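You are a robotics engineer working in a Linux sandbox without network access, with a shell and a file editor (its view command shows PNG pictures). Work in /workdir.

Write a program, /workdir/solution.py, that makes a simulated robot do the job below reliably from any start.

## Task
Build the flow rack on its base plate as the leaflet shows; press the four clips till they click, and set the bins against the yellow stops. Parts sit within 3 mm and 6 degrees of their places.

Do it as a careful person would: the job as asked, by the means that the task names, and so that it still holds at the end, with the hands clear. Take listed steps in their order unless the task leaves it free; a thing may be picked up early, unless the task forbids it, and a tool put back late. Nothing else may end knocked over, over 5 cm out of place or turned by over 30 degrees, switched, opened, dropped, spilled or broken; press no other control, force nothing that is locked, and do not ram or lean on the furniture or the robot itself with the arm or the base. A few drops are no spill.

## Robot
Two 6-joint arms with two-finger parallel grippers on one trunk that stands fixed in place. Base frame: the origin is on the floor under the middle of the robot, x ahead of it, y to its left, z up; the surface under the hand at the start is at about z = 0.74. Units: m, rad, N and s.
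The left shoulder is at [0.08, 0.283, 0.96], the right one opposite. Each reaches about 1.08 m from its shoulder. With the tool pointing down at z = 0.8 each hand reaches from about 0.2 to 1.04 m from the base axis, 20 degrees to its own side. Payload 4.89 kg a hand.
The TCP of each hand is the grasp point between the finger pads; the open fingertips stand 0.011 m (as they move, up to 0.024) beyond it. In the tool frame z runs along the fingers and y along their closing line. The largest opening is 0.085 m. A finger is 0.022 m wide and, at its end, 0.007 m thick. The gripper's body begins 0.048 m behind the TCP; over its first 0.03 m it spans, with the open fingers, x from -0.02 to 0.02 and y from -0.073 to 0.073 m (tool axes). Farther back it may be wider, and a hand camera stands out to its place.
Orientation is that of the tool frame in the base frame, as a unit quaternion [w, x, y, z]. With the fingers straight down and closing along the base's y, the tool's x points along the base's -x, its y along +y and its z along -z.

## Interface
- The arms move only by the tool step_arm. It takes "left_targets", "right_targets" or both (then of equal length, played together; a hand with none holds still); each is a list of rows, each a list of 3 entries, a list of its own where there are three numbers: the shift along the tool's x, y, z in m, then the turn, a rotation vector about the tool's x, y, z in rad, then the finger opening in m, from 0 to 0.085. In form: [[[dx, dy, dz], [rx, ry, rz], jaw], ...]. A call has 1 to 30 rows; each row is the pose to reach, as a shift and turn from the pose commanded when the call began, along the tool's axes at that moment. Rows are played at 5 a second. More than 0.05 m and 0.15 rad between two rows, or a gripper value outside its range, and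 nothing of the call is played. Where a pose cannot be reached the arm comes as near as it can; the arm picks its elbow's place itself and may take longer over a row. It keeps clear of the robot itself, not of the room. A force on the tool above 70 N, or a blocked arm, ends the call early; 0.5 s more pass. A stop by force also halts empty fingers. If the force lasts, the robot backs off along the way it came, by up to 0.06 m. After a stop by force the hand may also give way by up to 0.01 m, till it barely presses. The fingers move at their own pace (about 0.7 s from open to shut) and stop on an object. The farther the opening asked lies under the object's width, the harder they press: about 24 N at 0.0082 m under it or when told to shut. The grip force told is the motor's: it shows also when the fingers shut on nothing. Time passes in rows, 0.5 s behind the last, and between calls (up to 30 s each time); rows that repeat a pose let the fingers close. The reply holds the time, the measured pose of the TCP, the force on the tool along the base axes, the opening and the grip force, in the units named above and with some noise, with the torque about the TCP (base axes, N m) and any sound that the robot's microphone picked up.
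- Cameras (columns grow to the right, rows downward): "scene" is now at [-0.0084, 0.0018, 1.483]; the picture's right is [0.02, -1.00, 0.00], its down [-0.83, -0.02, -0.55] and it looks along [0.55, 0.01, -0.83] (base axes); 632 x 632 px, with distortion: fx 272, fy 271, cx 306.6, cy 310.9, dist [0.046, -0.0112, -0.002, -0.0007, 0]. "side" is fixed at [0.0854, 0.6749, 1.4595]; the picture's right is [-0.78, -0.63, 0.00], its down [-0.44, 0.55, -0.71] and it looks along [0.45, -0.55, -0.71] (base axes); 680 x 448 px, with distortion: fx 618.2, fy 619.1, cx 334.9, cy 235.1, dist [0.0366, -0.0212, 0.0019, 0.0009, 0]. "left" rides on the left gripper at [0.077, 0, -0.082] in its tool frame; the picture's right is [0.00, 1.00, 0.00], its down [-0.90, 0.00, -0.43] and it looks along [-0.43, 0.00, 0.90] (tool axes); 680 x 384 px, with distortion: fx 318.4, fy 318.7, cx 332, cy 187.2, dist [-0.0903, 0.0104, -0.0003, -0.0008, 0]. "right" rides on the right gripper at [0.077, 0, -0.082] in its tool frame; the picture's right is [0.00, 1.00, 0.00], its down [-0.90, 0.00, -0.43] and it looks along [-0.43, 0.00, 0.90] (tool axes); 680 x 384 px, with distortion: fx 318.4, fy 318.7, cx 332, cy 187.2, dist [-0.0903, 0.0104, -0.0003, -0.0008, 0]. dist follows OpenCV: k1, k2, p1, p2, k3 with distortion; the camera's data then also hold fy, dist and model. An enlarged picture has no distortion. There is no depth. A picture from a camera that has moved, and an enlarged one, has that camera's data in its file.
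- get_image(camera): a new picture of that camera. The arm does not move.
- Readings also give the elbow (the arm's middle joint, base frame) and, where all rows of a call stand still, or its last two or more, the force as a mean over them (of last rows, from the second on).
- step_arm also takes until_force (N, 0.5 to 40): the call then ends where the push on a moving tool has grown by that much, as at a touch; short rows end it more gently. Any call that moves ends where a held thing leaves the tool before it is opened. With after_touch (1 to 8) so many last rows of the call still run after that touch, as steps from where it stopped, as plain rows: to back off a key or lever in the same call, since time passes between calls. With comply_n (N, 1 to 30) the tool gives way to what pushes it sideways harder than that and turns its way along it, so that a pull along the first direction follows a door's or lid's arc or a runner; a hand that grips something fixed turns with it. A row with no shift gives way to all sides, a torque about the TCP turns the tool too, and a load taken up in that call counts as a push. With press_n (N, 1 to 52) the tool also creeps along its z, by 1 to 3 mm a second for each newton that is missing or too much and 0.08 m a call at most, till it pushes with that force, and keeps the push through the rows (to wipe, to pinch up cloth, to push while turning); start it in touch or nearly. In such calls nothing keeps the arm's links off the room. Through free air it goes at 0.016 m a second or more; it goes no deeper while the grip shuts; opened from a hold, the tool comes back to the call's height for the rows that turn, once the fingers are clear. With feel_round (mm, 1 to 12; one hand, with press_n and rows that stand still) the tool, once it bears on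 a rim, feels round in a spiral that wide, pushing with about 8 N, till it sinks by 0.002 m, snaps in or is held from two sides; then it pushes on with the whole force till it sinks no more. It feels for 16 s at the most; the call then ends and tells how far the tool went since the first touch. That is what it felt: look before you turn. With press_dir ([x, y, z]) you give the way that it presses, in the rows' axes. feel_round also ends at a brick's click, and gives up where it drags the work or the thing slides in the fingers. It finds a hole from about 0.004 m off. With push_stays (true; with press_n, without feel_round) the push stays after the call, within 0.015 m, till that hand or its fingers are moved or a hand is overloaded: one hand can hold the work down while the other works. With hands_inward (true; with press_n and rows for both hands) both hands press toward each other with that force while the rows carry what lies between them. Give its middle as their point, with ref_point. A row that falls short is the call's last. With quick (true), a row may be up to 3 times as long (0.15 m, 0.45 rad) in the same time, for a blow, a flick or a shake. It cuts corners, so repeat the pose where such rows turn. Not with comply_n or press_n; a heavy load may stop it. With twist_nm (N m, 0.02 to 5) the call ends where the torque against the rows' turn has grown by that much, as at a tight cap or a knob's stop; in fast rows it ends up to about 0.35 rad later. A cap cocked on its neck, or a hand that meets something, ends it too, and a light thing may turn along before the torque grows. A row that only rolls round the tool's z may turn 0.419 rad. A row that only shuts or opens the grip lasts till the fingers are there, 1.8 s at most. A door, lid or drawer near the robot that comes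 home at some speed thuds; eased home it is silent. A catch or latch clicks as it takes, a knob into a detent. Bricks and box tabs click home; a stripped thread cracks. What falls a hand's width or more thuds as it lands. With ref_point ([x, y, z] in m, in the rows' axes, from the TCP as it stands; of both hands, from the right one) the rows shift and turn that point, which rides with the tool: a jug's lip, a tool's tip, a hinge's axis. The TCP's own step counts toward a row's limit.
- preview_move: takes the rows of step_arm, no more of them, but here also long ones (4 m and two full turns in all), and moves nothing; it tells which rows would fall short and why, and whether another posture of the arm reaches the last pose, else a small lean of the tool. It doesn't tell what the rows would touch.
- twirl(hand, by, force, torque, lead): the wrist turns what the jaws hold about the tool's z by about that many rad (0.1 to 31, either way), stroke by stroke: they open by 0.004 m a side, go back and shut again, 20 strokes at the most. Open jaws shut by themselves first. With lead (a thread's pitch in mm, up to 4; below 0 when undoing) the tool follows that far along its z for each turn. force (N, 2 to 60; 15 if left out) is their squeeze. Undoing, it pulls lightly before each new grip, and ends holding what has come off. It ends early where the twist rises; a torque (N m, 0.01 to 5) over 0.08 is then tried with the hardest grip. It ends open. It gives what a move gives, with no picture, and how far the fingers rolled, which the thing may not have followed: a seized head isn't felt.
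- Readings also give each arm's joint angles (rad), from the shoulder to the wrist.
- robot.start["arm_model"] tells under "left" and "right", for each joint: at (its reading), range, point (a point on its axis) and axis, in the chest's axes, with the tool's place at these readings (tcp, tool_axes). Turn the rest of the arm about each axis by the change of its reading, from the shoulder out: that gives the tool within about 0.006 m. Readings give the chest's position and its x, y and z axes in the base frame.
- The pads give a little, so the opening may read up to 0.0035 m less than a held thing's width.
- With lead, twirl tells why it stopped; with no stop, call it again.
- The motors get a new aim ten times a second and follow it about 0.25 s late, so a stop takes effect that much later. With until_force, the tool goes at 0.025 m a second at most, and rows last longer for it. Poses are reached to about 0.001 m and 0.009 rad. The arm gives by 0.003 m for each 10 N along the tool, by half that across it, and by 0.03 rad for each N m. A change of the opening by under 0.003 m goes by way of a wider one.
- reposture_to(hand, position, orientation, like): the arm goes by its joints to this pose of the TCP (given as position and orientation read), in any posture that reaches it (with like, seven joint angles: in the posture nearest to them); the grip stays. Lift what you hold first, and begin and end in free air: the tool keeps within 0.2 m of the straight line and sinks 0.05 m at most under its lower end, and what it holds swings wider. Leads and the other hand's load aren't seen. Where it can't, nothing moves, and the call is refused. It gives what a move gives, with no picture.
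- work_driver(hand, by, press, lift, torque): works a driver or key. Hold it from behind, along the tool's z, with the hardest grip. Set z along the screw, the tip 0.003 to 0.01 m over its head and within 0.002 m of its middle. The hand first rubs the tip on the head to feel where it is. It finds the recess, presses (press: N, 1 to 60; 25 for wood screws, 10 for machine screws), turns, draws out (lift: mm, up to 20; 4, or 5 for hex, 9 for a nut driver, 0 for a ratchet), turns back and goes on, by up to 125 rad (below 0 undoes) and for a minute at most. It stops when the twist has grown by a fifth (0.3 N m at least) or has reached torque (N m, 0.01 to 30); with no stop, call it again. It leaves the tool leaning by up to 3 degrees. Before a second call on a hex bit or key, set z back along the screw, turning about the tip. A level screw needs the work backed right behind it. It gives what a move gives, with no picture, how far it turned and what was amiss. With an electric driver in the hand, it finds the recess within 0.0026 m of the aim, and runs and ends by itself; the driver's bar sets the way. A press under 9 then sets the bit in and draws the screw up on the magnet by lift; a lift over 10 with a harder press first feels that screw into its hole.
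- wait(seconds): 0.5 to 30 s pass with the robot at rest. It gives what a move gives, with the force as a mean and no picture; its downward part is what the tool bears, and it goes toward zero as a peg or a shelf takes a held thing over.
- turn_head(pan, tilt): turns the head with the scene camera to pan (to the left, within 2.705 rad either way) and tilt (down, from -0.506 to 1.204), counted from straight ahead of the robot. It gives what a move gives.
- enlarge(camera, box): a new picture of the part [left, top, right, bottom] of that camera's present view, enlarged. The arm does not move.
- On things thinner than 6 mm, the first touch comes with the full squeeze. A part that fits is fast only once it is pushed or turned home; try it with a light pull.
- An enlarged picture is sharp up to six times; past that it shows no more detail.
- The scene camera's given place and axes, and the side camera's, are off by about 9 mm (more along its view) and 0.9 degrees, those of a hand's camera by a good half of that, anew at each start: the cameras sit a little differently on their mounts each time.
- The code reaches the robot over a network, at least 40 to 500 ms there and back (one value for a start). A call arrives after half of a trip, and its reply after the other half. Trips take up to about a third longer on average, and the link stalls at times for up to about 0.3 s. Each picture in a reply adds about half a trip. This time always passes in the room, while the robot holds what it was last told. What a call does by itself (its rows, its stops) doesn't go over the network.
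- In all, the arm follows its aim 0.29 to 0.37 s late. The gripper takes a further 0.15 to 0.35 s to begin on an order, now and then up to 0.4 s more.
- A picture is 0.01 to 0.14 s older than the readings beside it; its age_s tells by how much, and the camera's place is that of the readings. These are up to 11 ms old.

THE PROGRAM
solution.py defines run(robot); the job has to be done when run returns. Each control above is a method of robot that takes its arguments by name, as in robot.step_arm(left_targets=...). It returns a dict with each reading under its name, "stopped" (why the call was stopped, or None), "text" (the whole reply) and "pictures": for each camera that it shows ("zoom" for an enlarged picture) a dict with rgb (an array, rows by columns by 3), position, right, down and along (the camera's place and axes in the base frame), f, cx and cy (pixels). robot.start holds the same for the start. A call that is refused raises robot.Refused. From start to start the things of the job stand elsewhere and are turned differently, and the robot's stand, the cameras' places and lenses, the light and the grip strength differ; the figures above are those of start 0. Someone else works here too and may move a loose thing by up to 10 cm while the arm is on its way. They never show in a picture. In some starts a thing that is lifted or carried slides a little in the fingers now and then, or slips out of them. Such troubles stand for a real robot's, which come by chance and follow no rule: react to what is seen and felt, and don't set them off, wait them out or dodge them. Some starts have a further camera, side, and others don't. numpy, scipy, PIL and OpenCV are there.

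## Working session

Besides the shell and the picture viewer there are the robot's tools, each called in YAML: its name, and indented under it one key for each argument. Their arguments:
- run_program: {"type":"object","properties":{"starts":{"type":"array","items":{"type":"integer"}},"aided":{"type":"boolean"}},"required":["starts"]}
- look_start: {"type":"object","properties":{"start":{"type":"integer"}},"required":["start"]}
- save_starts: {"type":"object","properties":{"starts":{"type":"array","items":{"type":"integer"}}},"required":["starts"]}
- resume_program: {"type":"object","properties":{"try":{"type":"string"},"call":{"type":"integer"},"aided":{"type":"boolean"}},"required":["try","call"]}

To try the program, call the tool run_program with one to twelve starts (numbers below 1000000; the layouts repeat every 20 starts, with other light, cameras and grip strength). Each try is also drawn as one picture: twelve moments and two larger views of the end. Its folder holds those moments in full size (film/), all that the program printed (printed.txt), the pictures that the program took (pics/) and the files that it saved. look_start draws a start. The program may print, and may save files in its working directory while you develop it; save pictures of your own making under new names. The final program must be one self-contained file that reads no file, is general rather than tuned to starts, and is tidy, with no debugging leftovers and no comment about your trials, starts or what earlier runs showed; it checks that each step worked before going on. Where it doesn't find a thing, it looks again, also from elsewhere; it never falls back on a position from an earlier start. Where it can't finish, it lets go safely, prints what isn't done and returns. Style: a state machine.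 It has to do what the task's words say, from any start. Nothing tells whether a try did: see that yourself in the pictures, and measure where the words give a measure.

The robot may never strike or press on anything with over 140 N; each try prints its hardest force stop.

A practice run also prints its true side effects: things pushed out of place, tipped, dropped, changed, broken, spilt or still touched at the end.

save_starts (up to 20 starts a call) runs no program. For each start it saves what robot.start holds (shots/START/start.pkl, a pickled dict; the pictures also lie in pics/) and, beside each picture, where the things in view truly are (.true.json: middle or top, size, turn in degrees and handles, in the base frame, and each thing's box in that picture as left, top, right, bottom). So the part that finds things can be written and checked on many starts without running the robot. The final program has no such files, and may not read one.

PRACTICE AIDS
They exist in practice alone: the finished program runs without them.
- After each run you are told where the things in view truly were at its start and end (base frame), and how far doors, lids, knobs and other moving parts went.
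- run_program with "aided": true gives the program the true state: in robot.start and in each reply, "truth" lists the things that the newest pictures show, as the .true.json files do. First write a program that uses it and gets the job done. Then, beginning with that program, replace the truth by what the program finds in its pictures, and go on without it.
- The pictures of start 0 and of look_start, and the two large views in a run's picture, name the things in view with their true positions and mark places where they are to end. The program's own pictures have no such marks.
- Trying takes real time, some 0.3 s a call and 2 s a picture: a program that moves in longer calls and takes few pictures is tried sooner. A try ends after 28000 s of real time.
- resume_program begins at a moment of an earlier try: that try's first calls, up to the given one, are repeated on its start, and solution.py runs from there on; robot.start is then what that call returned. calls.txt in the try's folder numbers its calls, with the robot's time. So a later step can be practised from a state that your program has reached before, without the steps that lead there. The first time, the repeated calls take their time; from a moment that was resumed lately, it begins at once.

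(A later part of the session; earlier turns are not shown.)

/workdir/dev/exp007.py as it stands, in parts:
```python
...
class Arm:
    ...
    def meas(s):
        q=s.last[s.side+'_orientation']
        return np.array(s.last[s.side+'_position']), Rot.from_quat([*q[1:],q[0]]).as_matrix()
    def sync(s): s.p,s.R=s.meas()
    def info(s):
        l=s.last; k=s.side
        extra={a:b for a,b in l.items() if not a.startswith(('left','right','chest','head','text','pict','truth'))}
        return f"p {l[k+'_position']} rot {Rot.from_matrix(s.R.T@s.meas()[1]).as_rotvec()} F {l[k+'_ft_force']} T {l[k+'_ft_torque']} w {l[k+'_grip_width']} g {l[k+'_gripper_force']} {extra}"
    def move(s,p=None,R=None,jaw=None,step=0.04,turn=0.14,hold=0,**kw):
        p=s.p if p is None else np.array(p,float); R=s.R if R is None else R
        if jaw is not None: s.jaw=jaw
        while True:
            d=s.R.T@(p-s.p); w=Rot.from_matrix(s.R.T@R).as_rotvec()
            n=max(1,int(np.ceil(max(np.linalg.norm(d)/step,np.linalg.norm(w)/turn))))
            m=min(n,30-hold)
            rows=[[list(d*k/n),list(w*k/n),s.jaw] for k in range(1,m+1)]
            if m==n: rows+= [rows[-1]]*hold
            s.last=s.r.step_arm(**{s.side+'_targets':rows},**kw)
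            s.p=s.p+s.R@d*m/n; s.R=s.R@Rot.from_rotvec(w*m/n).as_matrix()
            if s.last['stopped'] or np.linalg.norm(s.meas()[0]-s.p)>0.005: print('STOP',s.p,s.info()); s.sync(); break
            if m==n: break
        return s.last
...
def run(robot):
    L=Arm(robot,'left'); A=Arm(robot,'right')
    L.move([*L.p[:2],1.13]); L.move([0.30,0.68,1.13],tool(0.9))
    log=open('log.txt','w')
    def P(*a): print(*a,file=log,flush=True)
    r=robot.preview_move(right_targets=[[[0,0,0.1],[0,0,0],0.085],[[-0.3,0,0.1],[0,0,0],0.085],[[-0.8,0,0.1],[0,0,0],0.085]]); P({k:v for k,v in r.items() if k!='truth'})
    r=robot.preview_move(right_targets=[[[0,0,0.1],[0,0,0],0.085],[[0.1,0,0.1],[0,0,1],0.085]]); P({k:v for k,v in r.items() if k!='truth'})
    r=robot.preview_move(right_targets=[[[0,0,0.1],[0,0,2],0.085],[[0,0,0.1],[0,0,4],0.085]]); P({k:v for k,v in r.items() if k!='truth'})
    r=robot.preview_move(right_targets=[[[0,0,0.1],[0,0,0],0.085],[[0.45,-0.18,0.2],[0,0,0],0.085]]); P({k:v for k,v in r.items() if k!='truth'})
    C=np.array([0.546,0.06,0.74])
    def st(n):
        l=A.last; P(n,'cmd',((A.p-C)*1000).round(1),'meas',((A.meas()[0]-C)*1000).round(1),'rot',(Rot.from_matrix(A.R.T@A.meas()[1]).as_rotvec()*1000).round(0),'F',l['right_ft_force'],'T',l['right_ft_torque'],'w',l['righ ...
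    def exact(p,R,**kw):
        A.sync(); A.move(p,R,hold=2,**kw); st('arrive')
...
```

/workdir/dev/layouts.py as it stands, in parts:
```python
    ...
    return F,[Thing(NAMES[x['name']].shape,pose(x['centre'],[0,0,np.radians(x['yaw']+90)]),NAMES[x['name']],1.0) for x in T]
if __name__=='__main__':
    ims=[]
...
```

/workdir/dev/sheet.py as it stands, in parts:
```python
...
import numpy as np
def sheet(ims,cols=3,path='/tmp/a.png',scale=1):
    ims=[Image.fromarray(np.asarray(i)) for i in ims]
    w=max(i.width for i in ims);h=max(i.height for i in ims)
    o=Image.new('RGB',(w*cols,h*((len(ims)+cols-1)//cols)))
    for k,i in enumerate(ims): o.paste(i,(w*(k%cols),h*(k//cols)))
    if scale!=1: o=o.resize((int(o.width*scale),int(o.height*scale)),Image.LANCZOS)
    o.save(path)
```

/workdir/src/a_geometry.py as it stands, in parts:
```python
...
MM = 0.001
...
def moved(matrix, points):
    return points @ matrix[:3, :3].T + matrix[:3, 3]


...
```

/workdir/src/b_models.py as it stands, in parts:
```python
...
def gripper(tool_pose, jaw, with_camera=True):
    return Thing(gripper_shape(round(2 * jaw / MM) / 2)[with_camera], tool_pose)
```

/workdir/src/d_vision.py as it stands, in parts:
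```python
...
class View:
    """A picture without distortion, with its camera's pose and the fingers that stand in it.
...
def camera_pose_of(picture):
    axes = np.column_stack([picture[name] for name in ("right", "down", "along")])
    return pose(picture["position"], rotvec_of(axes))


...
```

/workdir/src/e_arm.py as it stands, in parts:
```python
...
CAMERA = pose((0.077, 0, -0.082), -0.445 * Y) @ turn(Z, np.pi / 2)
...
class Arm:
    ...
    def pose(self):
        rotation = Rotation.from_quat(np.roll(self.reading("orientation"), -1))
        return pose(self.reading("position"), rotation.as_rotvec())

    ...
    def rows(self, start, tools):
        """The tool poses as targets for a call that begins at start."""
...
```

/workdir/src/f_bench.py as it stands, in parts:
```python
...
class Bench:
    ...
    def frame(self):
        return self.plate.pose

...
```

```bash
cd /workdir && cut -c1-210 runs/008_start8/log.txt
```

```text
#0        0+10  c5.8  find_plateplate [685.6, 31.1, 740.0] 44.95 s0.00 [0.0, 0.0, 0.0] [0.0, 0.0, 0.0] [0.0, 0.0, 0.0] [0.0, 0.0, 0.0]
#4       10+54  c2.2  calibrateplate [662.0, 39.5, 739.7] 44.94 s0.92 [1.4, -1.9, 3.9] [0.3, 0.1, -0.1] [-0.7, 0.1, 7.3] [-0.4, -0.5, 0.6]
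#31      64+41  c15.1 survey   lack [] cre0.86 cre0.85 sig0.85 cli0.82 sad0.79 tra0.78 blu0.77 red0.76 tra0.76 cli0.76 rai0.75 sad0.74 cli0.74 cli0.73 yel0.72 sad0.70 rai0.67 sad0.66 blu0.58
#53     105+0   c2.5  choose   cream post (back left) left cream post at [563.8, 119.2, 787.2] -> cream post (back left) h0.0 w28 tilt 0/0 gap 6.0/6.0
#55     105+21  c0.1  approach s0.86->0.86 [1.1, -0.0, 0.0]
#57     126+11  c0.0  grasp    w28.4
#61     137+3   c0.1  carry    
#62     141+0   c0.3  align    inhand [-0.0, 0.4, -1.4] [0.1, -0.9, 1.4] s0.53
#63     141+7   c0.0  seat     off [0.9, 0.2, 1.5] [-0.1, -0.0, 0.1] F[0.8, 1.2, 1.7] click False
#66     148+4   c0.0  release  >VERIFY 
#68     152+0   c0.1  verify   >CHOOSE s0.89 [0.2, -0.1, 0.0] [0.0, 0.0, 0.0]
#69     152+8   c2.1  choose   cream post (back right) right cream post at [783.6, -276.7, 787.2] -> cream post (back right) h0.0 w28 tilt 0/0 gap 6.0/6.0
#72     160+6   c0.1  approach s0.85->0.86 [-0.0, 0.6, 0.0]
#74     166+13  c0.0  grasp    w28.1
#79     179+4   c0.0  carry    
#80     183+0   c0.4  align    inhand [-0.4, 0.2, -1.9] [0.0, -0.5, -0.0] s0.48
#81     183+9   c0.0  seat     off [-0.2, 0.4, 1.9] [0.1, -0.1, 0.2] F[-0.7, -0.1, 1.0] click False
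#85     191+4   c0.0  release  >VERIFY 
#87     196+0   c0.1  verify   >CHOOSE s0.42 [0.3, 0.2, 0.0] [0.0, 0.0, 0.0]
#88     196+0   c2.2  choose   blue post (front left) right blue post at [525.4, 80.6, 774.7] -> blue post (front left) h0.0 w28 tilt 0/0 gap 6.0/6.0
#90     196+6   c0.1  approach s0.31->0.85 [-0.8, 0.2, 0.0]
#92     202+10  c0.0  grasp    w28.2
#96     212+3   c0.0  carry    
#97     215+0   c0.4  align    inhand [1.0, 0.4, -1.6] [-0.1, -0.2, -1.3] s0.68
#98     215+6   c0.0  seat     off [-0.7, 0.2, 1.5] [-0.1, 0.3, -0.1] F[0.6, 0.5, 0.9] click False
#100    220+4   c0.0  release  >VERIFY 
#102    225+0   c0.1  verify   >CHOOSE s0.72 [0.1, 0.1, 0.0] [0.0, 0.0, 0.0]
#103    225+0   c2.3  choose   blue post (front right) right blue post at [619.7, -195.7, 774.7] -> blue post (front right) h0.0 w28 tilt 0/0 gap 6.0/6.0
#105    225+7   c0.1  approach s0.77->0.86 [-0.1, 0.0, 0.0]
#107    231+12  c0.0  grasp    w27.9
#112    244+3   c0.0  carry    
#113    247+0   c0.4  align    inhand [0.0, 0.0, 0.0] [0.0, 0.0, 0.0] s0.30
#114    247+7   c0.0  seat     off [0.3, -0.0, -0.0] [0.1, 0.1, -0.5] F[0.1, 0.9, 2.1] click False
#117    254+4   c0.0  release  >VERIFY 
#119    258+11  c0.3  verify   >CHOOSE s0.62 [-0.0, 0.2, 0.0] [0.0, 0.0, 0.0]
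#127    270+0   c2.5  choose   saddle (back left) right saddle at [395.0, -2.1, 761.7] -> saddle (back left) h0.0 w43 tilt 0/0 gap 6.0/6.0
#129    270+9   c0.1  approach s0.66->0.86 [-0.0, 0.2, 0.0]
#131    279+12  c0.0  grasp    w42.1
#136    291+4   c0.1  carry    
#137    295+0   c0.4  align    inhand [0.2, 0.4, -0.7] [-0.0, 0.1, 0.3] s0.78
#138    295+8   c0.0  seat     off [0.7, 0.1, 0.8] [-0.0, -0.2, -0.3] F[0.0, 0.1, 1.7] click False
#142    304+4   c0.0  release  >VERIFY 
#144    308+0   c0.1  verify   >CHOOSE s0.88 [0.1, -0.4, 0.0] [0.0, 0.0, -0.1]
#145    308+11  c2.5  choose   saddle (back right) left saddle at [544.9, -219.7, 761.7] -> saddle (back right) h0.0 w43 tilt 0/0 gap 6.0/6.0
#149    320+10  c0.1  approach s0.70->0.84 [0.7, -0.4, 0.0]
#152    330+13  c0.0  grasp    >!!Halted: the fingers closed to 0 mm w0.2
#158    343+4   c0.0  recover  
#160    348+11  c1.1  search   >CHOOSE lack [] 
#167    358+0   c2.3  choose   saddle (back right) left saddle at [610.8, -190.2, 761.7] -> saddle (back right) h0.0 w43 tilt 0/0 gap 6.0/6.0
#169    358+11  c0.1  approach s0.81->0.83 [0.7, 0.2, 0.0]
#172    369+14  c0.0  grasp    w42.3
#178    383+4   c0.0  carry    
#179    386+0   c0.4  align    inhand [-0.7, 0.7, -1.0] [-0.0, -0.1, 0.4] s0.75
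#180    386+7   c0.0  seat     off [-0.7, 0.8, 1.2] [0.3, -0.0, -0.3] F[-0.3, -0.2, 1.6] click False
#183    394+4   c0.0  release  >VERIFY 
#185    398+0   c0.1  verify   >CHOOSE s0.84 [0.4, -0.4, 0.0] [0.0, 0.0, -0.2]
#186    398+0   c2.2  choose   saddle (front left) left saddle at [469.0, -22.0, 761.7] -> saddle (front left) h0.0 w43 tilt 0/0 gap 6.0/6.0
#188    398+6   c0.1  approach s0.74->0.84 [0.7, -0.6, 0.0]
#190    404+14  c0.0  grasp    w42.4
#196    418+3   c0.0  carry    
#197    421+0   c0.3  align    inhand [0.2, 0.6, -0.7] [0.0, 0.1, 0.0] s0.80
#198    421+8   c0.0  seat     off [0.3, -0.6, 1.1] [0.1, -0.4, -0.1] F[0.3, -0.2, 1.7] click False
#202    429+4   c0.0  release  >VERIFY 
#204    434+0   c0.1  verify   >CHOOSE s0.85 [-0.5, -0.8, 0.0] [0.0, 0.0, -0.1]
#205    434+9   c2.4  choose   saddle (front right) right saddle at [671.1, -312.0, 761.7] -> saddle (front right) h0.0 w43 tilt 0/0 gap 6.0/6.0
#208    442+6   c0.1  approach s0.79->0.88 [0.0, 0.5, 0.0]
#210    448+12  c0.0  grasp    w42.3
#215    460+5   c0.0  carry    
#216    465+0   c0.3  align    inhand [0.5, 0.3, -0.8] [0.0, -0.4, -0.0] s0.76
#217    465+8   c0.0  seat     off [-0.7, 0.1, 1.1] [0.1, 0.3, -0.1] F[-0.1, 0.5, 1.4] click False
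#221    474+4   c0.0  release  >VERIFY 
#223    478+0   c0.1  verify   >CHOOSE s0.86 [0.0, -0.4, 0.0] [0.0, 0.0, -0.1]
#224    478+0   c4.1  choose   rail (back) right rail at [769.9, -82.7, 761.7] -> rail (back) h3.0 w28 tilt 15/0 gap 6.0/6.0
#226    478+10  c0.2  approach s0.67->0.87 [-1.6, 1.5, 0.0]
#228    488+14  c0.0  grasp    w28.2
#234    502+6   c0.1  carry    
#235    507+0   c0.3  align    inhand [-0.0, 0.2, 0.9] [0.0, -0.3, 0.2] s0.58
#236    507+7   c0.0  seat     off [0.8, 0.3, 1.2] [-0.5, -0.1, 0.0] F[0.1, 0.7, 1.1] click False
#239    514+4   c0.0  release  >VERIFY 
#241    518+0   c0.2  verify   >CHOOSE s0.84 [0.7, -0.2, 0.0] [0.0, 0.0, 0.0]
#242    518+0   c0.7  choose   rail (front) right rail at [732.3, -69.6, 753.7] -> rail (front) h3.0 w28 tilt 0/0 gap 6.0/6.0
#244    518+6   c0.1  approach s0.61->0.90 [0.2, 0.1, 0.0]
#246    524+11  c0.0  grasp    w27.5
#250    535+6   c0.1  carry    
#251    541+0   c0.4  align    inhand [-0.2, 0.3, -1.4] [-0.0, -0.7, -0.1] s0.86
#252    541+8   c0.0  seat     off [-1.4, -0.1, 1.3] [0.3, 0.1, 0.2] F[-1.4, -0.3, 0.5] click False
#256    549+4   c0.0  release  >VERIFY 
#258    554+0   c0.2  verify   >CHOOSE s0.87 [0.8, 0.1, 0.0] [0.0, 0.0, 0.0]
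#259    554+0   c0.2  choose   clip (back left) right clip at [330.2, 41.0, 752.2] -> clip (back left) h0.0 w43 tilt 0/0 gap 6.0/6.0
#261    554+4   c0.1  approach s0.74->0.83 [0.2, 0.4, 0.0]
#263    558+13  c0.0  grasp    w42.7
#269    571+4   c0.1  carry    
#270    575+0   c0.4  align    inhand [0.2, 0.2, -0.6] [0.0, -0.3, 0.0] s0.84
#271    575+7   c0.0  seat     off [-0.0, -0.1, 0.5] [-0.2, 0.0, 0.0] F[0.5, -0.1, 1.6] click True
#274    582+4   c0.0  release  >VERIFY 
#276    587+0   c0.1  verify   >CHOOSE s0.91 [0.3, -0.4, 0.0] [0.0, 0.0, 0.0]
#277    587+9   c0.2  choose   clip (back right) left clip at [570.1, -120.2, 752.2] -> clip (back right) h0.0 w43 tilt 0/0 gap 6.0/6.0
#281    596+9   c0.1  approach s0.76->0.76 [1.0, -0.1, 0.0]
#284    605+12  c0.0  grasp    w43.0
#289    617+4   c0.1  carry    
#290    621+0   c0.4  align    inhand [0.3, 0.9, -0.8] [-0.0, 0.5, -0.4] s0.83
#291    621+7   c0.0  seat     off [-1.1, 0.8, 0.5] [-0.1, 0.2, 0.4] F[0.9, 0.4, 2.6] click True
#294    628+4   c0.0  release  >VERIFY 
#296    632+10  c0.5  verify   >CHOOSE s0.78 [0.2, -0.2, 0.0] [0.0, 0.0, -0.4]
#304    643+10  c0.2  choose   clip (front left) right clip at [594.1, -272.0, 752.2] -> clip (front left) h0.0 w43 tilt 0/0 gap 6.0/6.0
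#308    653+5   c0.1  approach s0.82->0.83 [0.4, 0.1, 0.0]
#310    658+13  c0.0  grasp    w42.7
#316    671+4   c0.0  carry    
#317    676+0   c0.4  align    inhand [0.5, 0.6, -0.6] [-0.0, -0.2, -0.4] s0.85
#318    676+8   c0.0  seat     off [0.1, 0.7, 0.2] [0.0, 0.3, -0.1] F[-0.1, 0.4, 1.2] click True
#322    684+4   c0.0  release  >VERIFY 
#324    689+0   c0.2  verify   >CHOOSE s0.89 [-0.2, -0.3, 0.0] [0.0, 0.0, -0.5]
#325    689+0   c1.0  choose   clip (front right) right clip at [535.7, -43.9, 752.2] -> clip (front right) h3.0 w43 tilt 45/45 gap 1.5/6.0
#327    689+5   c0.1  approach s0.73->0.82 [0.1, -0.2, 0.0]
#329    694+12  c0.0  grasp    w42.9
#334    706+3   c0.0  carry    
#335    709+0   c0.4  align    inhand [-0.3, 0.4, 0.5] [0.0, -0.9, 0.3] s0.88
#336    709+7   c0.0  seat     off [0.5, -0.4, -0.8] [0.1, 0.0, -0.3] F[1.3, 0.8, 2.0] click True
#339    716+4   c0.0  release  >VERIFY 
#341    720+0   c0.1  verify   >CHOOSE s0.92 [0.2, -0.2, 0.0] [0.0, 0.0, -0.4]
#342    720+0   c0.3  choose   track (left) right track at [480.7, 221.8, 758.7] -> track (left) h0.0 w56 tilt 0/11 gap 6.0/6.0
#344    720+6   c0.1  approach s0.76->0.82 [-0.2, -0.3, 0.0]
#346    726+11  c0.0  grasp    w56.1
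#351    738+4   c0.0  carry    
#352    742+0   c0.3  align    inhand [1.1, 0.4, 10.8] [-0.0, -0.2, 0.2] s0.74
#353    742+8   c0.0  seat     off [-0.2, 0.5, -9.4] [-0.0, 0.1, 0.4] F[-0.2, 0.7, -0.8] click False
#357    750+4   c0.0  release  >VERIFY 
#359    754+0   c0.2  verify   >CHOOSE s0.81 [0.5, -0.2, 0.0] [0.0, -0.0, 0.2]
#360    754+0   c0.3  choose   track (right) right track at [833.6, -143.3, 758.7] -> track (right) h0.0 w56 tilt 0/11 gap 6.0/1.5
#362    754+5   c0.1  approach s0.68->0.83 [-0.5, -0.5, 0.0]
#364    759+11  c0.0  grasp    w55.9
#368    770+4   c0.0  carry    
#369    773+0   c0.3  align    inhand [0.8, 0.6, 11.7] [-0.0, 0.2, -0.0] s0.70
#370    773+7   c0.0  seat     off [1.2, -0.8, -9.7] [0.2, -0.1, 0.1] F[-0.6, -0.7, -1.1] click False
#373    780+4   c0.0  release  >VERIFY 
#375    785+0   c0.2  verify   >CHOOSE s0.77 [1.0, -1.2, 0.0] [-0.0, 0.0, -0.3]
#376    785+0   c0.2  choose   yellow bin (right) right yellow bin at [720.8, -233.9, 760.7] -> yellow bin (right) h0.0 w48 tilt 0/11 gap 6.0/6.0
#378    785+5   c0.1  approach s0.72->0.92 [-0.6, 0.5, 0.0]
#380    790+10  c0.0  grasp    w47.8
#384    801+5   c0.0  carry    
#385    806+0   c0.4  align    inhand [-0.2, 0.4, -0.0] [-0.0, -0.5, -0.1] s0.89
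#386    806+10  c0.0  seat     off [-2.7, -0.2, 0.5] [0.2, -0.2, 0.2] F[0.2, -0.3, 0.7] click False
#391    816+5   c0.0  release  >VERIFY 
#393    820+0   c0.2  verify   >CHOOSE s0.88 [-0.7, -1.1, 0.0] [-0.0, 0.0, -0.2]
#394    820+0   c0.0  choose   red bin (left) right red bin at [386.2, 102.6, 760.7] -> red bin (left) h0.0 w48 tilt 0/11 gap 6.0/6.0
#396    820+5   c0.1  approach s0.76->0.87 [-0.3, -0.4, 0.0]
#398    826+13  c0.0  grasp    w48.2
#404    839+6   c0.0  carry    
#405    845+0   c0.4  align    inhand [-0.1, 0.1, 0.3] [-0.0, -0.3, 0.3] s0.90
#406    845+7   c0.0  seat     off [-2.6, -0.4, 0.3] [0.1, -0.4, -0.2] F[0.7, 1.0, -0.5] click False
#409    852+4   c0.0  release  >VERIFY 
#411    856+0   c0.2  verify   >CHOOSE s0.87 [-1.4, -0.6, 0.0] [-0.0, 0.0, 0.4]
#412    856+0   c0.4  choose   sign (front slot) right sign at [492.7, -130.6, 765.7] -> sign (front slot) h0.0 w70 tilt 30/30 gap 6.0/6.0
#414    856+4   c0.1  approach s0.85->0.82 [-0.2, 0.8, 0.0]
#416    860+13  c0.0  grasp    w69.9
#421    873+9   c0.1  carry    
#423    882+0   c0.4  align    inhand [-0.5, 0.5, 0.9] [0.0, -0.3, -0.5] s0.90
#424    882+8   c0.0  seat     off [0.1, 0.1, -0.8] [0.2, 0.1, 0.1] F[0.5, -0.7, 1.2] click False
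#427    890+4   c0.0  release  >VERIFY 
#429    895+0   c0.1  verify   >CHOOSE s0.87 [0.5, -0.1, 0.0] [0.0, 0.0, 0.0]
#430    895+0   c0.0  choose   None >INSPECT 
#430    895+25  c1.6  inspect  cre0.89/0.2 cre0.42/0.4 blu0.72/0.1 blu0.80/0.4 sad0.88/0.4 sad0.84/0.5 sad0.85/0.9 sad0.86/0.4 rai0.84/0.7 rai0.87/0.8 cli0.91/0.5 cli0.71/0.4 cli0.83/0.4 cli0.76/0.2 tra0.73/0.9
#441    919+9   c0.0  withdraw 
```

View /workdir/runs/008_start8/film.png

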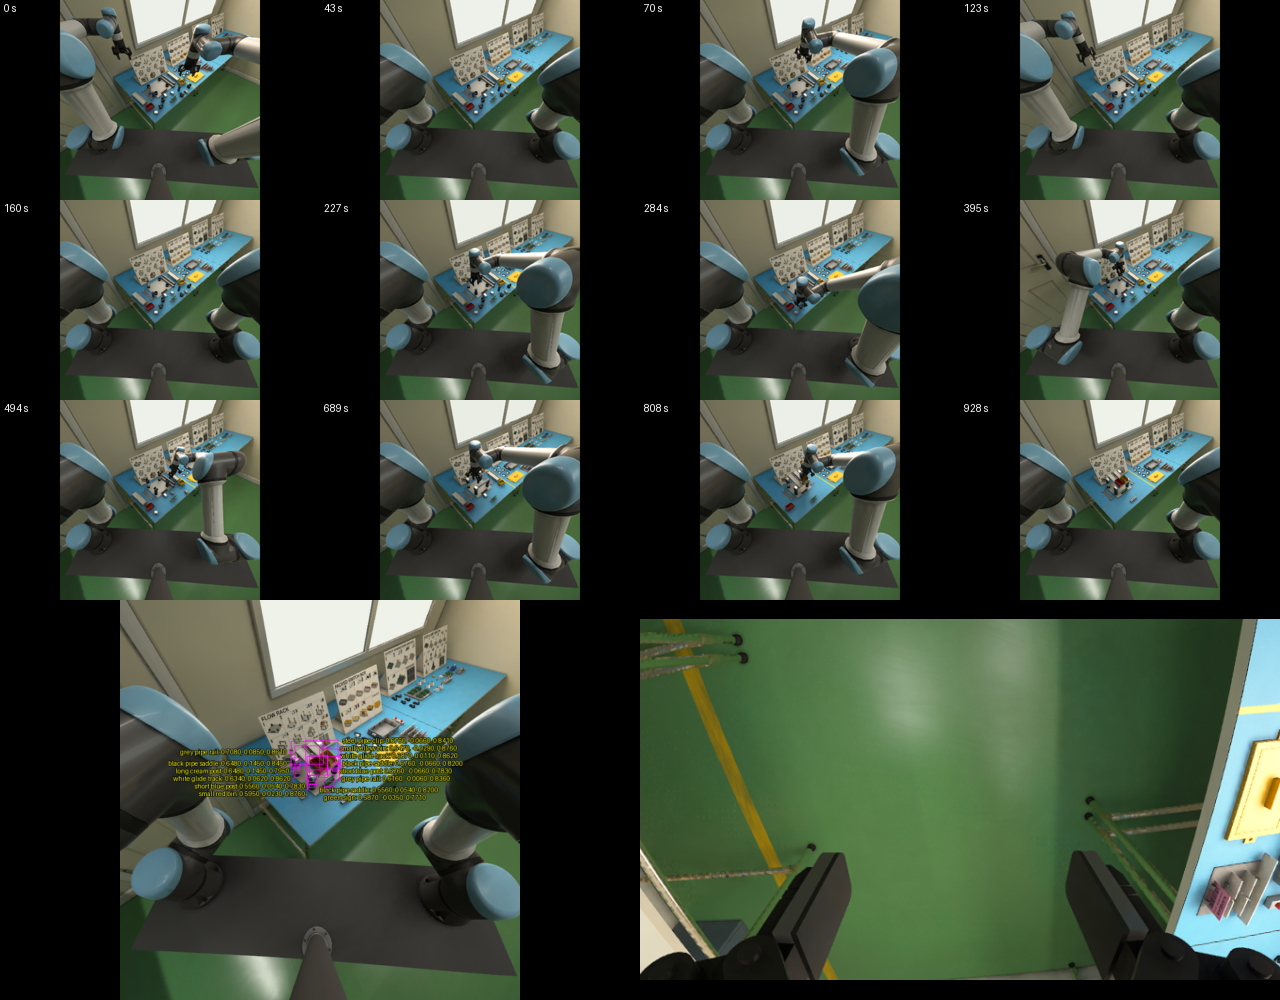

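```bash
cd /workdir && grep -n "" runs/008_start1/log.txt | awk -F: '$1>=100' | cut -d: -f2- | grep -v "release\|carry    $\|grasp    w" | cut -c1-190 | sed 's/  */ /g' | head -75
```

```text
#284 661+10 c0.5 choose clip (front left) right clip at [737.5, -255.5, 752.9] -> clip (front left) h0.0 w43 tilt 0/0 gap 6.0/6.0
#288 671+7 c0.1 approach s0.74->0.83 [0.6, -0.4, 0.0]
#295 695+0 c0.4 align inhand [0.7, 0.9, -0.7] [0.1, 0.9, -0.7] s0.79
#296 695+10 c0.0 seat off [1.5, -0.5, 0.4] [0.1, 0.2, -0.1] F[-0.5, -0.2, 2.0] click True
#302 710+0 c0.1 verify >CHOOSE s0.88 [0.8, -0.3, 0.0] [0.0, 0.0, -0.8]
#303 710+0 c1.6 choose clip (front right) right clip at [628.2, 13.4, 752.9] -> clip (front right) h3.0 w43 tilt 45/45 gap 1.5/6.0
#305 710+7 c0.1 approach s0.71->0.77 [0.7, -0.7, 0.0]
#315 744+0 c0.4 align inhand [0.3, 0.2, -0.7] [-0.0, -1.2, 0.4] s0.80
#316 744+10 c0.0 seat off [-0.2, -1.1, 0.9] [0.0, 0.1, 0.5] F[-0.7, -0.8, 1.5] click True
#322 759+0 c0.1 verify >CHOOSE s0.89 [-0.8, 0.1, 0.0] [0.0, 0.0, 0.5]
#323 759+0 c0.3 choose track (left) right track at [600.6, 262.6, 759.4] -> track (left) h0.0 w56 tilt 0/11 gap 6.0/6.0
#325 759+7 c0.1 approach s0.71->0.75 [-0.3, -0.5, 0.0]
#333 784+0 c0.4 align inhand [-0.0, 0.6, -0.4] [0.0, -0.8, 0.1] s0.68
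#334 784+10 c0.0 seat off [0.3, 0.7, 0.6] [0.1, -0.5, 0.1] F[-0.1, 0.3, 1.0] click False
#340 799+0 c0.2 verify >CHOOSE s0.75 [-0.3, 0.1, 0.0] [-0.0, -0.0, 0.2]
#341 799+0 c0.3 choose track (right) right track at [927.5, -96.6, 759.4] -> track (right) h0.0 w56 tilt 0/11 gap 6.0/1.5
#343 799+6 c0.1 approach s0.83->0.79 [-0.4, 0.2, 0.0]
#351 820+2 c0.0 carry >!!Halted: the arm fell short 
#352 823+0 c0.0 recover >CARRY 
#353 825+0 c0.3 align inhand [0.2, 0.7, -0.4] [0.0, -0.5, -0.1] s0.77
#354 825+7 c0.0 seat off [0.1, -0.2, 0.9] [0.1, -0.6, 0.1] F[-0.6, 0.3, 0.3] click False
#359 837+21 c2.9 search >CHOOSE lack [] 
#367 858+0 c0.2 choose track (right) right track at [926.6, -96.7, 759.4] -> track (right) h0.0 w56 tilt 0/11 gap 6.0/1.5
#369 858+10 c0.1 approach s0.73->0.77 [-0.2, 0.3, 0.0]
#375 880+2 c0.0 carry >!!Halted: the arm fell short 
#376 883+0 c0.0 recover >CARRY 
#377 885+0 c0.4 align inhand [0.1, 1.2, -1.0] [-0.0, -0.8, -0.1] s0.74
#378 885+9 c0.0 seat off [0.9, 0.7, 2.4] [-0.1, -0.1, 0.2] F[-0.8, -0.2, -0.9] click False
#384 899+13 c2.0 search >CHOOSE lack [] 
#391 912+0 c0.2 choose track (right) right track at [927.1, -95.7, 759.4] -> track (right) h0.0 w56 tilt 0/11 gap 6.0/1.5
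#393 912+12 c0.1 approach s0.77->0.79 [-0.5, -0.0, 0.0]
#396 925+9 c0.0 grasp >!!Halted: the hand touched something on its way w68.0
#399 934+3 c0.0 recover 
#400 937+20 c2.4 search >CHOOSE lack [] 
#408 957+0 c0.3 choose track (right) right track at [967.9, -131.3, 759.4] -> track (right) h0.0 w56 tilt 15/26 gap 6.0/1.5
#410 957+12 c0.1 approach s0.76->0.76 [-0.1, 0.6, 0.0]
#418 984+0 c0.5 align inhand [0.3, 0.7, 0.0] [-0.0, 0.0, 0.1] s0.73
#419 984+8 c0.0 seat off [0.7, -1.0, 0.6] [-0.2, 0.1, -0.1] F[-0.2, -0.5, 1.7] click False
#424 998+0 c0.2 verify >CHOOSE s0.64 [-0.3, -1.0, -0.0] [-0.0, -0.0, -0.0]
#425 998+0 c0.2 choose yellow bin (right) right yellow bin at [836.0, -230.5, 761.4] -> yellow bin (right) h0.0 w48 tilt 0/11 gap 6.0/6.0
#427 998+6 c0.1 approach s0.70->0.94 [-0.1, 0.3, 0.0]
#437 1028+0 c0.4 align inhand [0.1, 0.6, 0.5] [-0.0, -0.3, -0.3] s0.92
#438 1028+12 c0.0 seat off [-3.1, 0.2, 0.1] [0.0, -0.1, 0.0] F[0.8, 0.9, -0.5] click False
#445 1045+0 c0.2 verify >CHOOSE s0.91 [-1.9, -0.1, -0.0] [-0.0, -0.0, -0.3]
#446 1045+0 c0.0 choose red bin (left) right red bin at [499.7, 153.1, 761.4] -> red bin (left) h0.0 w48 tilt 0/11 gap 6.0/6.0
#448 1045+13 c0.1 approach s0.81->0.86 [-0.3, -0.9, 0.0]
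#456 1075+0 c0.5 align inhand [-0.2, 0.6, 0.5] [0.0, -0.1, 0.3] s0.87
#457 1075+12 c0.0 seat off [-2.9, -1.3, 0.5] [-0.0, -0.1, -0.1] F[1.3, 0.6, 0.5] click False
#464 1091+28 c0.6 verify >CHOOSE s0.75 [-2.3, -1.4, 0.0] [-0.0, -0.0, 0.2]
#476 1120+0 c0.0 choose red bin (left) left red bin at [701.0, 58.1, 876.1] -> red bin (left) h0.0 w48 tilt 4/4 gap 6.0/6.0
#478 1120+12 c0.2 approach s0.75->0.88 [-0.2, 0.6, 0.0]
#488 1149+0 c0.5 align inhand [-2.8, -0.1, 4.5] [-0.0, -3.9, -0.6] s0.88
#489 1149+12 c0.0 seat off [-1.4, 0.4, -2.4] [0.2, -0.5, -0.1] F[1.5, 0.6, 1.5] click False
#496 1166+0 c0.2 verify >CHOOSE s0.71 [0.4, 1.2, 0.0] [-0.0, -0.0, -0.2]
#497 1166+0 c0.4 choose sign (front slot) left sign at [597.7, -93.8, 766.4] -> sign (front slot) h0.0 w70 tilt 30/30 gap 6.0/6.0
#499 1166+5 c0.1 approach s0.84->0.83 [0.1, -0.2, 0.0]
#509 1196+0 c0.3 align inhand [-0.2, 0.6, 0.3] [0.0, -0.6, 0.5] s0.89
#510 1196+12 c0.0 seat off [1.4, 0.6, -0.4] [-0.1, 0.1, -0.0] F[0.8, 0.0, 0.8] click False
#517 1214+12 c0.5 verify >CHOOSE s0.89 [-0.5, 0.2, 0.0] [0.0, 0.0, 0.1]
#525 1225+0 c0.0 choose None >INSPECT 
#525 1225+17 c1.5 inspect >CHOOSE cre0.89/0.5 cre0.87/0.2 blu0.68/0.4 blu0.63/0.3 sad0.86/0.5 sad0.85/0.8 sad0.87/1.0 sad0.82/0.2 rai0.88/0.8 rai0.83/0.7 cli0.91/0.9 cli0.81/0.7 cli0.80
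#532 1242+0 c0.0 choose red bin (left) left red bin at [699.0, 59.8, 876.1] -> red bin (left) h0.0 w48 tilt 4/4 gap 6.0/6.0
#534 1242+8 c0.1 approach s0.85->0.90 [0.3, -0.1, 0.0]
#543 1267+0 c0.4 align inhand [-2.9, -0.3, 4.8] [0.0, -4.0, -0.2] s0.89
#544 1267+8 c0.0 seat off [-0.4, 1.3, -2.4] [0.1, -0.3, -0.1] F[1.4, 0.7, 0.7] click False
#549 1281+13 c0.6 verify >CHOOSE s0.76 [-2.1, 2.3, 0.0] [-0.0, -0.0, -0.2]
#557 1294+0 c0.0 choose red bin (left) left red bin at [698.6, 60.8, 876.2] -> red bin (left) h0.0 w48 tilt 4/4 gap 6.0/6.0
#559 1294+5 c0.1 approach s0.76->0.91 [0.1, -0.1, 0.0]
#568 1316+0 c0.4 align inhand [-0.5, 0.5, -0.6] [0.0, -4.5, 0.5] s0.84
#569 1316+12 c0.0 seat >ALIGN off [7.8, 0.2, 38.0] [0.2, -0.1, -0.4] F[-0.5, -0.4, -0.9] click False
#575 1329+0 c0.4 align inhand [0.2, 0.0, 0.8] [-0.0, 3.7, -0.4] s0.84
#576 1329+11 c0.0 seat off [-2.5, 0.1, 1.8] [0.2, 0.2, 0.0] F[0.6, 0.9, -0.3] click False
#583 1345+12 c0.5 verify >CHOOSE s0.81 [-2.0, 1.0, 0.0] [-0.0, -0.0, -0.2]
#591 1357+0 c0.0 choose red bin (left) left red bin at [699.5, 60.0, 876.2] -> red bin (left) h0.0 w48 tilt 4/4 gap 6.0/6.0
#593 1357+6 c0.1 approach s0.81->0.89 [0.0, 0.3, 0.0]
```

```bash
cd /workdir && cat > dev/lg.sh <<'EOF'
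#!/bin/bash
# lg.sh run from to : condensed log between call numbers
awk -v a=$2 -v b=$3 '{n=substr($1,2)+0; if(substr($1,1,1)!="#" || (n>=a && n<=b)) print}' /workdir/runs/$1/log.txt | grep -v "release  >VERIFY\|carry    $\|grasp    w" | sed 's/  */ /g; s/, /,/g; s/ c[0-9.]* / /' | cut -c1-${4:-170}
EOF
chmod +x dev/lg.sh; grep -n "choose" runs/008_start3/log.txt | grep sign | cut -c1-60; dev/lg.sh 008_start3 69 100;  grep -A22 "choose   sign" runs/008_start3/log.txt | head -24 | sed 's/  */ /g; s/, /,/g' | cut -c1-200; echo; grep -A22 "choose   sign" runs/008_start5/log.txt | head -24 | sed 's/  */ /g; s/, /,/g' | cut -c1-200
```

```text
192:#505   1054+0   c0.4  choose   sign (front slot) right s
#69 159+0 choose cream post (back right) left cream post at [569.1,-133.9,787.3] -> cream post (back right) h0.0 w28 tilt 0/0 gap 6.0/6.0
#71 159+5 approach s0.81->0.89 [0.3,-0.1,0.0]
#77 175+2 carry >!!Halted: stopped in row 8 (left hand): the held thing left the tool; the commanded pose is now the measured one 
#78 177+2 recover 
#79 179+11 search >CHOOSE lack [] 
#86 190+0 choose cream post (back right) left cream post at [570.3,-132.9,787.3] -> cream post (back right) h0.0 w28 tilt 0/0 gap 6.0/6.0
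#88 190+8 approach s0.88->0.90 [-0.1,0.6,0.0]
#97 216+0 align inhand [0.3,0.2,-1.1] [0.1,-0.2,0.9] s0.88
#98 216+6 seat off [-0.1,0.2,1.2] [0.3,-0.0,-0.0] F[-0.3,-0.3,0.0] click False
#505 1054+0 c0.4 choose sign (front slot) right sign at [491.4,-200.4,765.8] -> sign (front slot) h0.0 w70 tilt 30/30 gap 6.0/6.0
#507 1054+9 c0.1 approach s0.84->0.81 [-0.2,0.4,0.0]
#510 1064+15 c0.0 grasp w70.1
#516 1078+9 c0.1 carry 
#518 1087+0 c0.3 align inhand [-0.7,0.9,0.7] [-0.0,-0.5,0.1] s0.90
#519 1087+13 c0.0 seat >ALIGN off [34.4,-0.3,70.2] [-0.2,-0.0,0.3] F[0.0,-0.1,0.3] click False
#525 1100+0 c0.3 align inhand [0.2,0.1,-0.2] [-0.0,-0.1,0.1] s0.91
#526 1100+13 c0.0 seat >ALIGN off [35.2,0.4,70.5] [0.0,-0.1,-0.0] F[-0.5,-0.2,0.2] click False
#532 1113+0 c0.3 align inhand [0.1,0.0,0.1] [0.0,-0.3,-0.0] s0.91
#533 1113+12 c0.0 seat >ALIGN off [34.8,-0.1,70.3] [0.1,-0.2,-0.1] F[-0.4,0.1,-0.5] click False
#538 1125+0 c0.3 align inhand [-0.3,-0.2,-0.0] [-0.0,-0.4,-0.1] s0.90
#539 1125+13 c0.0 seat >!!Halted: stopped in row 7 (right hand): the held thing left the tool; the commanded pose is now the measured one off [35.1,-0.2,69.5] [0.0,0.4,-0.1] F[0.7,0.2,-0.4] click Fals
#545 1138+2 c0.0 recover 
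#546 1140+17 c3.3 search >CHOOSE lack [] 
#554 1157+0 c0.0 choose yellow bin (right) right yellow bin at [643.9,-101.2,875.0] -> yellow bin (right) h0.0 w48 tilt 4/4 gap 6.0/6.0
#556 1157+10 c0.1 approach s0.70->0.82 [-0.3,1.0,0.0]
#558 1166+11 c0.0 grasp w48.4
#562 1177+2 c0.1 carry 
#563 1180+0 c0.4 align inhand [-2.3,1.2,-0.3] [0.0,0.1,0.2] s0.86
#564 1180+9 c0.0 seat off [-2.7,0.1,0.4] [-0.1,-0.2,-0.1] F[0.3,0.1,1.2] click False
#568 1188+5 c0.0 release >VERIFY 
#570 1193+11 c0.6 verify >CHOOSE s0.69 [-5.5,-1.1,-0.0] [0.0,0.0,-0.6]
#578 1204+0 c0.1 choose yellow bin (right) right yellow bin at [643.4,-101.5,874.9] -> yellow bin (right) h0.0 w48 tilt 4/4 gap 6.0/6.0

#400 744+4 c2.1 choose sign (front slot) right sign at [256.8,-339.6,765.3] -> sign (front slot) h3.0 w70 tilt 15/15 gap 6.0/6.0
#417 749+7 c0.1 approach s0.80->0.82 [-0.5,0.3,0.0]
#419 756+12 c0.0 grasp w69.8
#424 768+8 c0.0 carry 
#426 776+0 c0.3 align inhand [0.3,0.4,0.5] [-0.0,-0.3,0.2] s0.90
#427 776+2 c0.0 seat >!!Halted: the arm fell short off [34.6,1.2,63.4] [-0.1,-0.2,-0.3] F[-0.5,0.0,-1.0] click False
#429 778+0 c0.0 recover >CARRY 
#429 778+4 c0.1 carry >!!Halted: stopped in row 17 (right hand): the held thing left the tool; the commanded pose is now the measured one 
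#430 782+2 c0.0 recover 
#431 784+12 c2.5 search >CHOOSE lack [] 
#438 796+0 c0.4 choose sign (front slot) >SURVEY 
#438 796+20 c2.5 survey lack [] sig0.91 cli0.78
#456 816+0 c0.2 choose clip (back right) right clip at [561.1,-423.4,865.0] -> clip (back right) h0.0 w43 tilt 0/0 gap 6.0/6.0
#458 816+7 c0.1 approach s0.78->0.79 [0.2,-0.6,0.0]
#460 822+10 c0.0 grasp w43.0
#464 833+2 c0.0 carry 
#465 835+0 c0.4 align inhand [1.9,0.7,-0.6] [0.0,-1.4,-0.4] s0.52
#466 835+5 c0.0 seat off [0.5,-1.5,1.7] [-0.1,-0.1,-0.1] F[0.3,-1.9,-1.6] click False
#468 840+4 c0.0 release 
#470 844+14 c0.0 press 
#476 859+9 c0.4 verify >CHOOSE s0.72 [0.2,-5.9,0.0] [0.0,0.0,0.5]
#483 868+0 c0.2 choose clip (back right) right clip at [561.6,-429.8,865.0] -> clip (back right) h0.0 w43 tilt 0/0 gap 6.0/6.0
#485 868+5 c0.1 approach s0.72->0.65 [0.3,-0.1,0.0]
#487 872+12 c0.0 grasp w42.9
```

```bash
cd /workdir && cat > dev/rec.py <<'EOF'
from lib import *
import sys
def load(run):
    out=[]; f=open(f'/workdir/runs/{run}/rec.pkl','rb')
    while True:
        try: out.append(pickle.load(f))
        except Exception: return out
def unpack(r):
    if isinstance(r,str): return r
    return {**r,'pictures':{c:{**p,'rgb':cv2.imdecode(p['rgb'],1)} for c,p in r['pictures'].items()}}
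def pic(R,n): return next(iter(unpack(R[n][2])['pictures'].values()))
def tool(r,side): return pose(r[side+'_position'],Rotation.from_quat(np.roll(r[side+'_orientation'],-1)).as_rotvec())
def calls(R,a,b):
    for n in range(a,b+1):
        name,kw,r=R[n]
        if isinstance(r,str): print(n,name,'REFUSED',r[:200]); continue
        if name=='step_arm':
            s='left' if 'left_targets' in kw else 'right'; rows=kw[s+'_targets']
            print(n,f"t{r['t']:.0f}",s[0],len(rows),'rows',(np.array(rows[-1][0])*1000).round(1),f'j{rows[-1][2]*1000:.0f}',{k:v for k,v in kw.items() if 'targets' not in k} or '','->',(np.array(r[s+'_position'])*1000).round(1),'F',np.round(r[s+'_ft_force'],1),f"w{r[s+'_grip_width']*1000:.1f}",(r['stopped'] or '')[:70],r.get('heard') or '')
        elif name=='preview_move': print(n,name,r['text'][:150].replace('\n',' '))
        else: print(n,name,kw)
class Stop(BaseException): pass
class Replay:
    class Refused(Exception): pass
    def __init__(s,R,until): s.R=R; s.n=0; s.until=until; s.start=unpack(R[0][2]); s.t=0
    def __getattr__(s,name):
        def call(**kw):
            if s.n>=s.until or s.n+1>=len(s.R): raise Stop
            s.n+=1; nm,k,r=s.R[s.n]
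            if nm!=name: print('DIVERGED',s.n,nm,name); raise Stop
            if isinstance(r,str): raise s.Refused(r)
            return unpack(r)
        return call
def calib(run):
    import re
    l=[x for x in open(f'/workdir/runs/{run}/log.txt') if 'calibrate' in x][-1]
    v=[eval(x) for x in re.findall(r'\[[^\]]*\]',l)]
    return np.load(f'/workdir/runs/{run}/frame.npy'),{'left':pose(np.array(v[1])*MM,np.radians(v[2])),'right':pose(np.array(v[3])*MM,np.radians(v[4]))}
def reading_before(R,n):
    while isinstance(R[n][2],str) or 'left_position' not in R[n][2]: n-=1
    return R[n][2]
def view_at(R,n,mounts):
    side=R[n][1]['camera']; r=reading_before(R,n); p=pic(R,n); T=tool(r,side)
    told=camera_pose_of(p); told[:3,3]=moved(T,CAMERA[:3,3])
    v=View(p,told,[gripper(T,float(np.clip(r[side+'_grip_width'],0,.085)),False)],mounts[side]); v.tool=T; v.side=side; return v
def truth(R,n):
    while n>=0 and (isinstance(R[n][2],str) or not R[n][2].get('truth')): n-=1
    return R[n][2]['truth']
def save(ims,cols=2,fn='/tmp/a.png',w=None):
    if w: ims=[cv2.resize(i,(w,int(i.shape[0]*w/i.shape[1])),interpolation=cv2.INTER_AREA) for i in ims]
    sheet(ims,cols,fn)
if __name__=='__main__':
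    R=load(sys.argv[1])
    if sys.argv[2]=='p':
        ims=[]
        for n in map(int,sys.argv[3:]):
            im=pic(R,n)['rgb'].copy(); cv2.putText(im,str(n),(5,20),0,0.7,(255,255,0),2); ims.append(im)
        save(ims,2 if len(ims)>1 else 1,w=680)
    else: calls(R,int(sys.argv[2]),int(sys.argv[3]))
EOF
cat dev/sheet.py; ls -la runs/008_start3/; cd dev; python3 rec.py 008_start3 518 526;  python3 rec.py 008_start3 540 546; python3 rec.py 008_start5 401 431
```

```text
from PIL import Image
import numpy as np
def sheet(ims,cols=3,path='/tmp/a.png',scale=1):
    ims=[Image.fromarray(np.asarray(i)) for i in ims]
    w=max(i.width for i in ims);h=max(i.height for i in ims)
    o=Image.new('RGB',(w*cols,h*((len(ims)+cols-1)//cols)))
    for k,i in enumerate(ims): o.paste(i,(w*(k%cols),h*(k//cols)))
    if scale!=1: o=o.resize((int(o.width*scale),int(o.height*scale)),Image.LANCZOS)
    o.save(path)
total 55644
drwxr-xr-x  4 agent agent     4096 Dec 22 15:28 .
drwxr-xr-x 14 agent agent     4096 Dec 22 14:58 ..
-rw-r--r--  1 agent agent    16780 Jan  1  1970 calls.txt
drwxr-xr-x  2 agent agent     4096 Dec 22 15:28 film
-rw-r--r--  1 agent agent  1118417 Jan  1  1970 film.png
-rw-r--r--  1 agent agent      256 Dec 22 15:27 frame.npy
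-rw-r--r--  1 agent agent    19061 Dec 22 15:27 log.txt
drwxr-xr-x  2 agent agent    12288 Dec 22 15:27 pics
-rw-r--r--  1 agent agent     1008 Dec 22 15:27 printed.txt
-rw-r--r--  1 agent agent 55688659 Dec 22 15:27 rec.pkl
-rw-r--r--  1 agent agent    85618 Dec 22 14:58 solution.py
518 t1087 r 11 rows [16.5 19.3  6.1] j0  -> [ 558.4 -133.1  856.9] F [-0.5  0.   0.5] w70.1  
519 enlarge {'camera': 'right', 'box': [192, 231, 449, 299]}
520 t1090 r 6 rows [-9.6 -0.5 17. ] j0 {'until_force': 5} -> [ 558.7 -133.6  837.6] F [-0.8 -0.8  0.6] w70.1  
521 t1093 r 12 rows [13.7 -0.7 46.6] j0 {'until_force': 5} -> [ 582.5 -107.1  803.9] F [ 0.  -0.2 -0.2] w70.1  
522 t1095 r 3 rows [ 0.1  0.9 -0.5] j0 {'until_force': 5} -> [ 583.4 -107.8  804.8] F [-0.8  0.1 -0.5] w70.1  
523 t1096 r 12 rows [-14.2  -0.3  23.4] j0 {'until_force': 6} -> [ 583.2 -108.1  795.8] F [ 0.5  0.2 -0.9] w70.1 stopped in row 4 (right hand): the force on the tool changed by as muc 
524 t1098 r 3 rows [ 4.4  0.  -7.4] j0  -> [ 582.5 -108.2  804.1] F [ 0.  -1.3 -0.7] w70.1  
525 t1100 r 7 rows [ -2.5   0.2 -63.4] j0  -> [ 558.6 -132.   857.6] F [ 0.  -0.1  0.3] w70.1  
526 enlarge {'camera': 'right', 'box': [196, 231, 451, 299]}
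540 t1128 r 7 rows [-10.5   0.2  17.3] j0 {'until_force': 5} -> [ 558.4 -132.3  837.4] F [-0.6  0.1  0.5] w70.1  
541 t1131 r 12 rows [11.   0.2 45.5] j0 {'until_force': 5} -> [ 581.7 -110.1  804.7] F [ 0.  -0.6  0.3] w70.1  
542 t1133 r 3 rows [ 0.5 -0.7  0.8] j0 {'until_force': 5} -> [ 581.5 -109.1  804.5] F [-0.4  0.3 -0.2] w70.1  
543 t1134 r 12 rows [-13.8   0.3  23.5] j0 {'until_force': 6} -> [ 582.5 -109.2  795.6] F [ 1.1 -0.4  0.1] w70.1 stopped in row 4 (right hand): the force on the tool changed by as muc 
544 t1136 r 3 rows [ 4.5 -0.  -7.4] j0  -> [ 582.5 -108.5  804.9] F [ 0.1 -0.1  1.3] w70.1  
545 t1138 r 7 rows [ -2.4  -0.3 -62.6] j0  -> [ 557.9 -132.7  856.7] F [ 0.7  0.2 -0.4] w0.1 stopped in row 7 (right hand): the held thing left the tool; the comma 
546 t1140 r 3 rows [-0.  0.  0.] j8  -> [ 557.9 -132.7  856.7] F [0.4 0.2 0.2] w8.1  
401 t749 r 15 rows [  91.7 -377.4 -157.8] j60  -> [ 302.2 -680.9 1127.8] F [-0.5  0.7  0. ] w61.2  
402 preview_move left hand would fall short: row 11, 12 (row 11: the arm would meet the other arm; short by 0.085 m and 0.0 rad; no clear posture reaches the last pose
403 preview_move left hand would fall short: row 10, 11, 12 (row 10: the arm would meet the other arm; short by 0.071 m and 0.192 rad; no clear posture reaches the las
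404 preview_move left hand would fall short: row 10, 11, 12 (row 10: the arm would meet the other arm; short by 0.054 m and 0.017 rad; no clear posture reaches the las
405 preview_move every row is in reach
406 preview_move left hand would fall short: row 10, 11, 12 (row 10: the arm would meet the other arm; short by 0.126 m and 0.314 rad; no clear posture reaches the las
407 preview_move every row is in reach
408 preview_move left hand would fall short: row 10, 11, 12 (row 10: the arm would meet the other arm; short by 0.182 m and 0.105 rad; no clear posture reaches the las
409 preview_move left hand would fall short: row 10, 11, 12 (row 10: the arm would meet the other arm; short by 0.069 m and 0.052 rad; no clear posture reaches the las
410 preview_move left hand would fall short: row 9, 10, 11, 12 (row 9: the arm would meet the other arm; short by 0.006 m and 0.017 rad; no clear posture reaches the l
411 preview_move left hand would fall short: row 10, 11, 12 (row 10: the arm would meet the other arm; short by 0.135 m and 0.419 rad; no clear posture reaches the las
412 preview_move left hand would fall short: row 9, 10, 11, 12 (row 9: the arm would meet the other arm; short by 0.018 m and 0.052 rad; no clear posture reaches the l
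413 preview_move left hand would fall short: row 10, 11, 12 (row 10: the arm would meet the other arm; short by 0.178 m and 0.611 rad; no clear posture reaches the las
414 preview_move left hand would fall short: row 9, 10, 11, 12 (row 9: the arm would meet the other arm; short by 0.005 m and 0.0 rad; no clear posture reaches the las
415 preview_move left hand would fall short: row 10, 11, 12 (row 10: the arm would meet the other arm; short by 0.133 m and 0.087 rad; no clear posture reaches the las
416 preview_move every row is in reach
417 preview_move every row is in reach
418 t756 r 15 rows [274.3 202.  237.4] j85  -> [ 289.3 -339.5  891.6] F [ 1.  -0.4  0.5] w84.9  
419 enlarge {'camera': 'right', 'box': [192, 69, 474, 240]}
420 t757 r 3 rows [1.2 0.2 0.3] j82  -> [ 288.5 -338.8  891.7] F [-0.4  0.1  0.4] w84.9  
421 t761 r 16 rows [ 0.6 -0.7 65.2] j82 {'until_force': 4} -> [ 269.8 -339.5  829.7] F [0.2 0.7 1.4] w84.9  
422 t764 r 10 rows [-1.7  0.3 35.4] j82 {'until_force': 5} -> [ 261.5 -338.9  795. ] F [ 0.3 -0.4  0.3] w84.9  
423 t765 r 3 rows [-0.6 -0.5 -0.2] j82 {'until_force': 5} -> [ 262.6 -339.5  795.1] F [0.1 0.  0. ] w84.9  
424 t768 r 3 rows [ 0. -0. -0.] j0  -> [ 262.6 -339.5  795.4] F [ 0.4  0.1 -0.3] w69.8  
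425 t773 r 24 rows [-50.2   1.7 -84.9] j0  -> [ 333.4 -338.2  864.4] F [-0.2  0.2 -0.5] w69.8  
426 t776 r 8 rows [13.4 10.3 -2.8] j0  -> [ 349.2 -339.5  869.5] F [0.2 0.2 0.1] w69.8  
427 enlarge {'camera': 'right', 'box': [187, 198, 480, 310]}
428 t777 r 6 rows [-5.6 -0.9 18.2] j0 {'until_force': 5} -> [ 348.9 -339.7  863.8] F [0.7 0.2 0.2] w69.8  
429 t778 r 14 rows [21.4 -1.2 53.7] j0 {'until_force': 5} -> [ 349.  -339.7  863.9] F [-0.5  0.  -1. ] w69.8  
430 t782 r 24 rows [-71.5  -0.9 -16.2] j0  -> [ 304.3 -337.   862.5] F [0.1 0.6 0.2] w0.4 stopped in row 17 (right hand): the held thing left the tool; the comm 
431 t784 r 3 rows [ 0. -0.  0.] j8  -> [ 304.6 -337.   862.4] F [-0.5 -0.5  0.5] w8.1  
```

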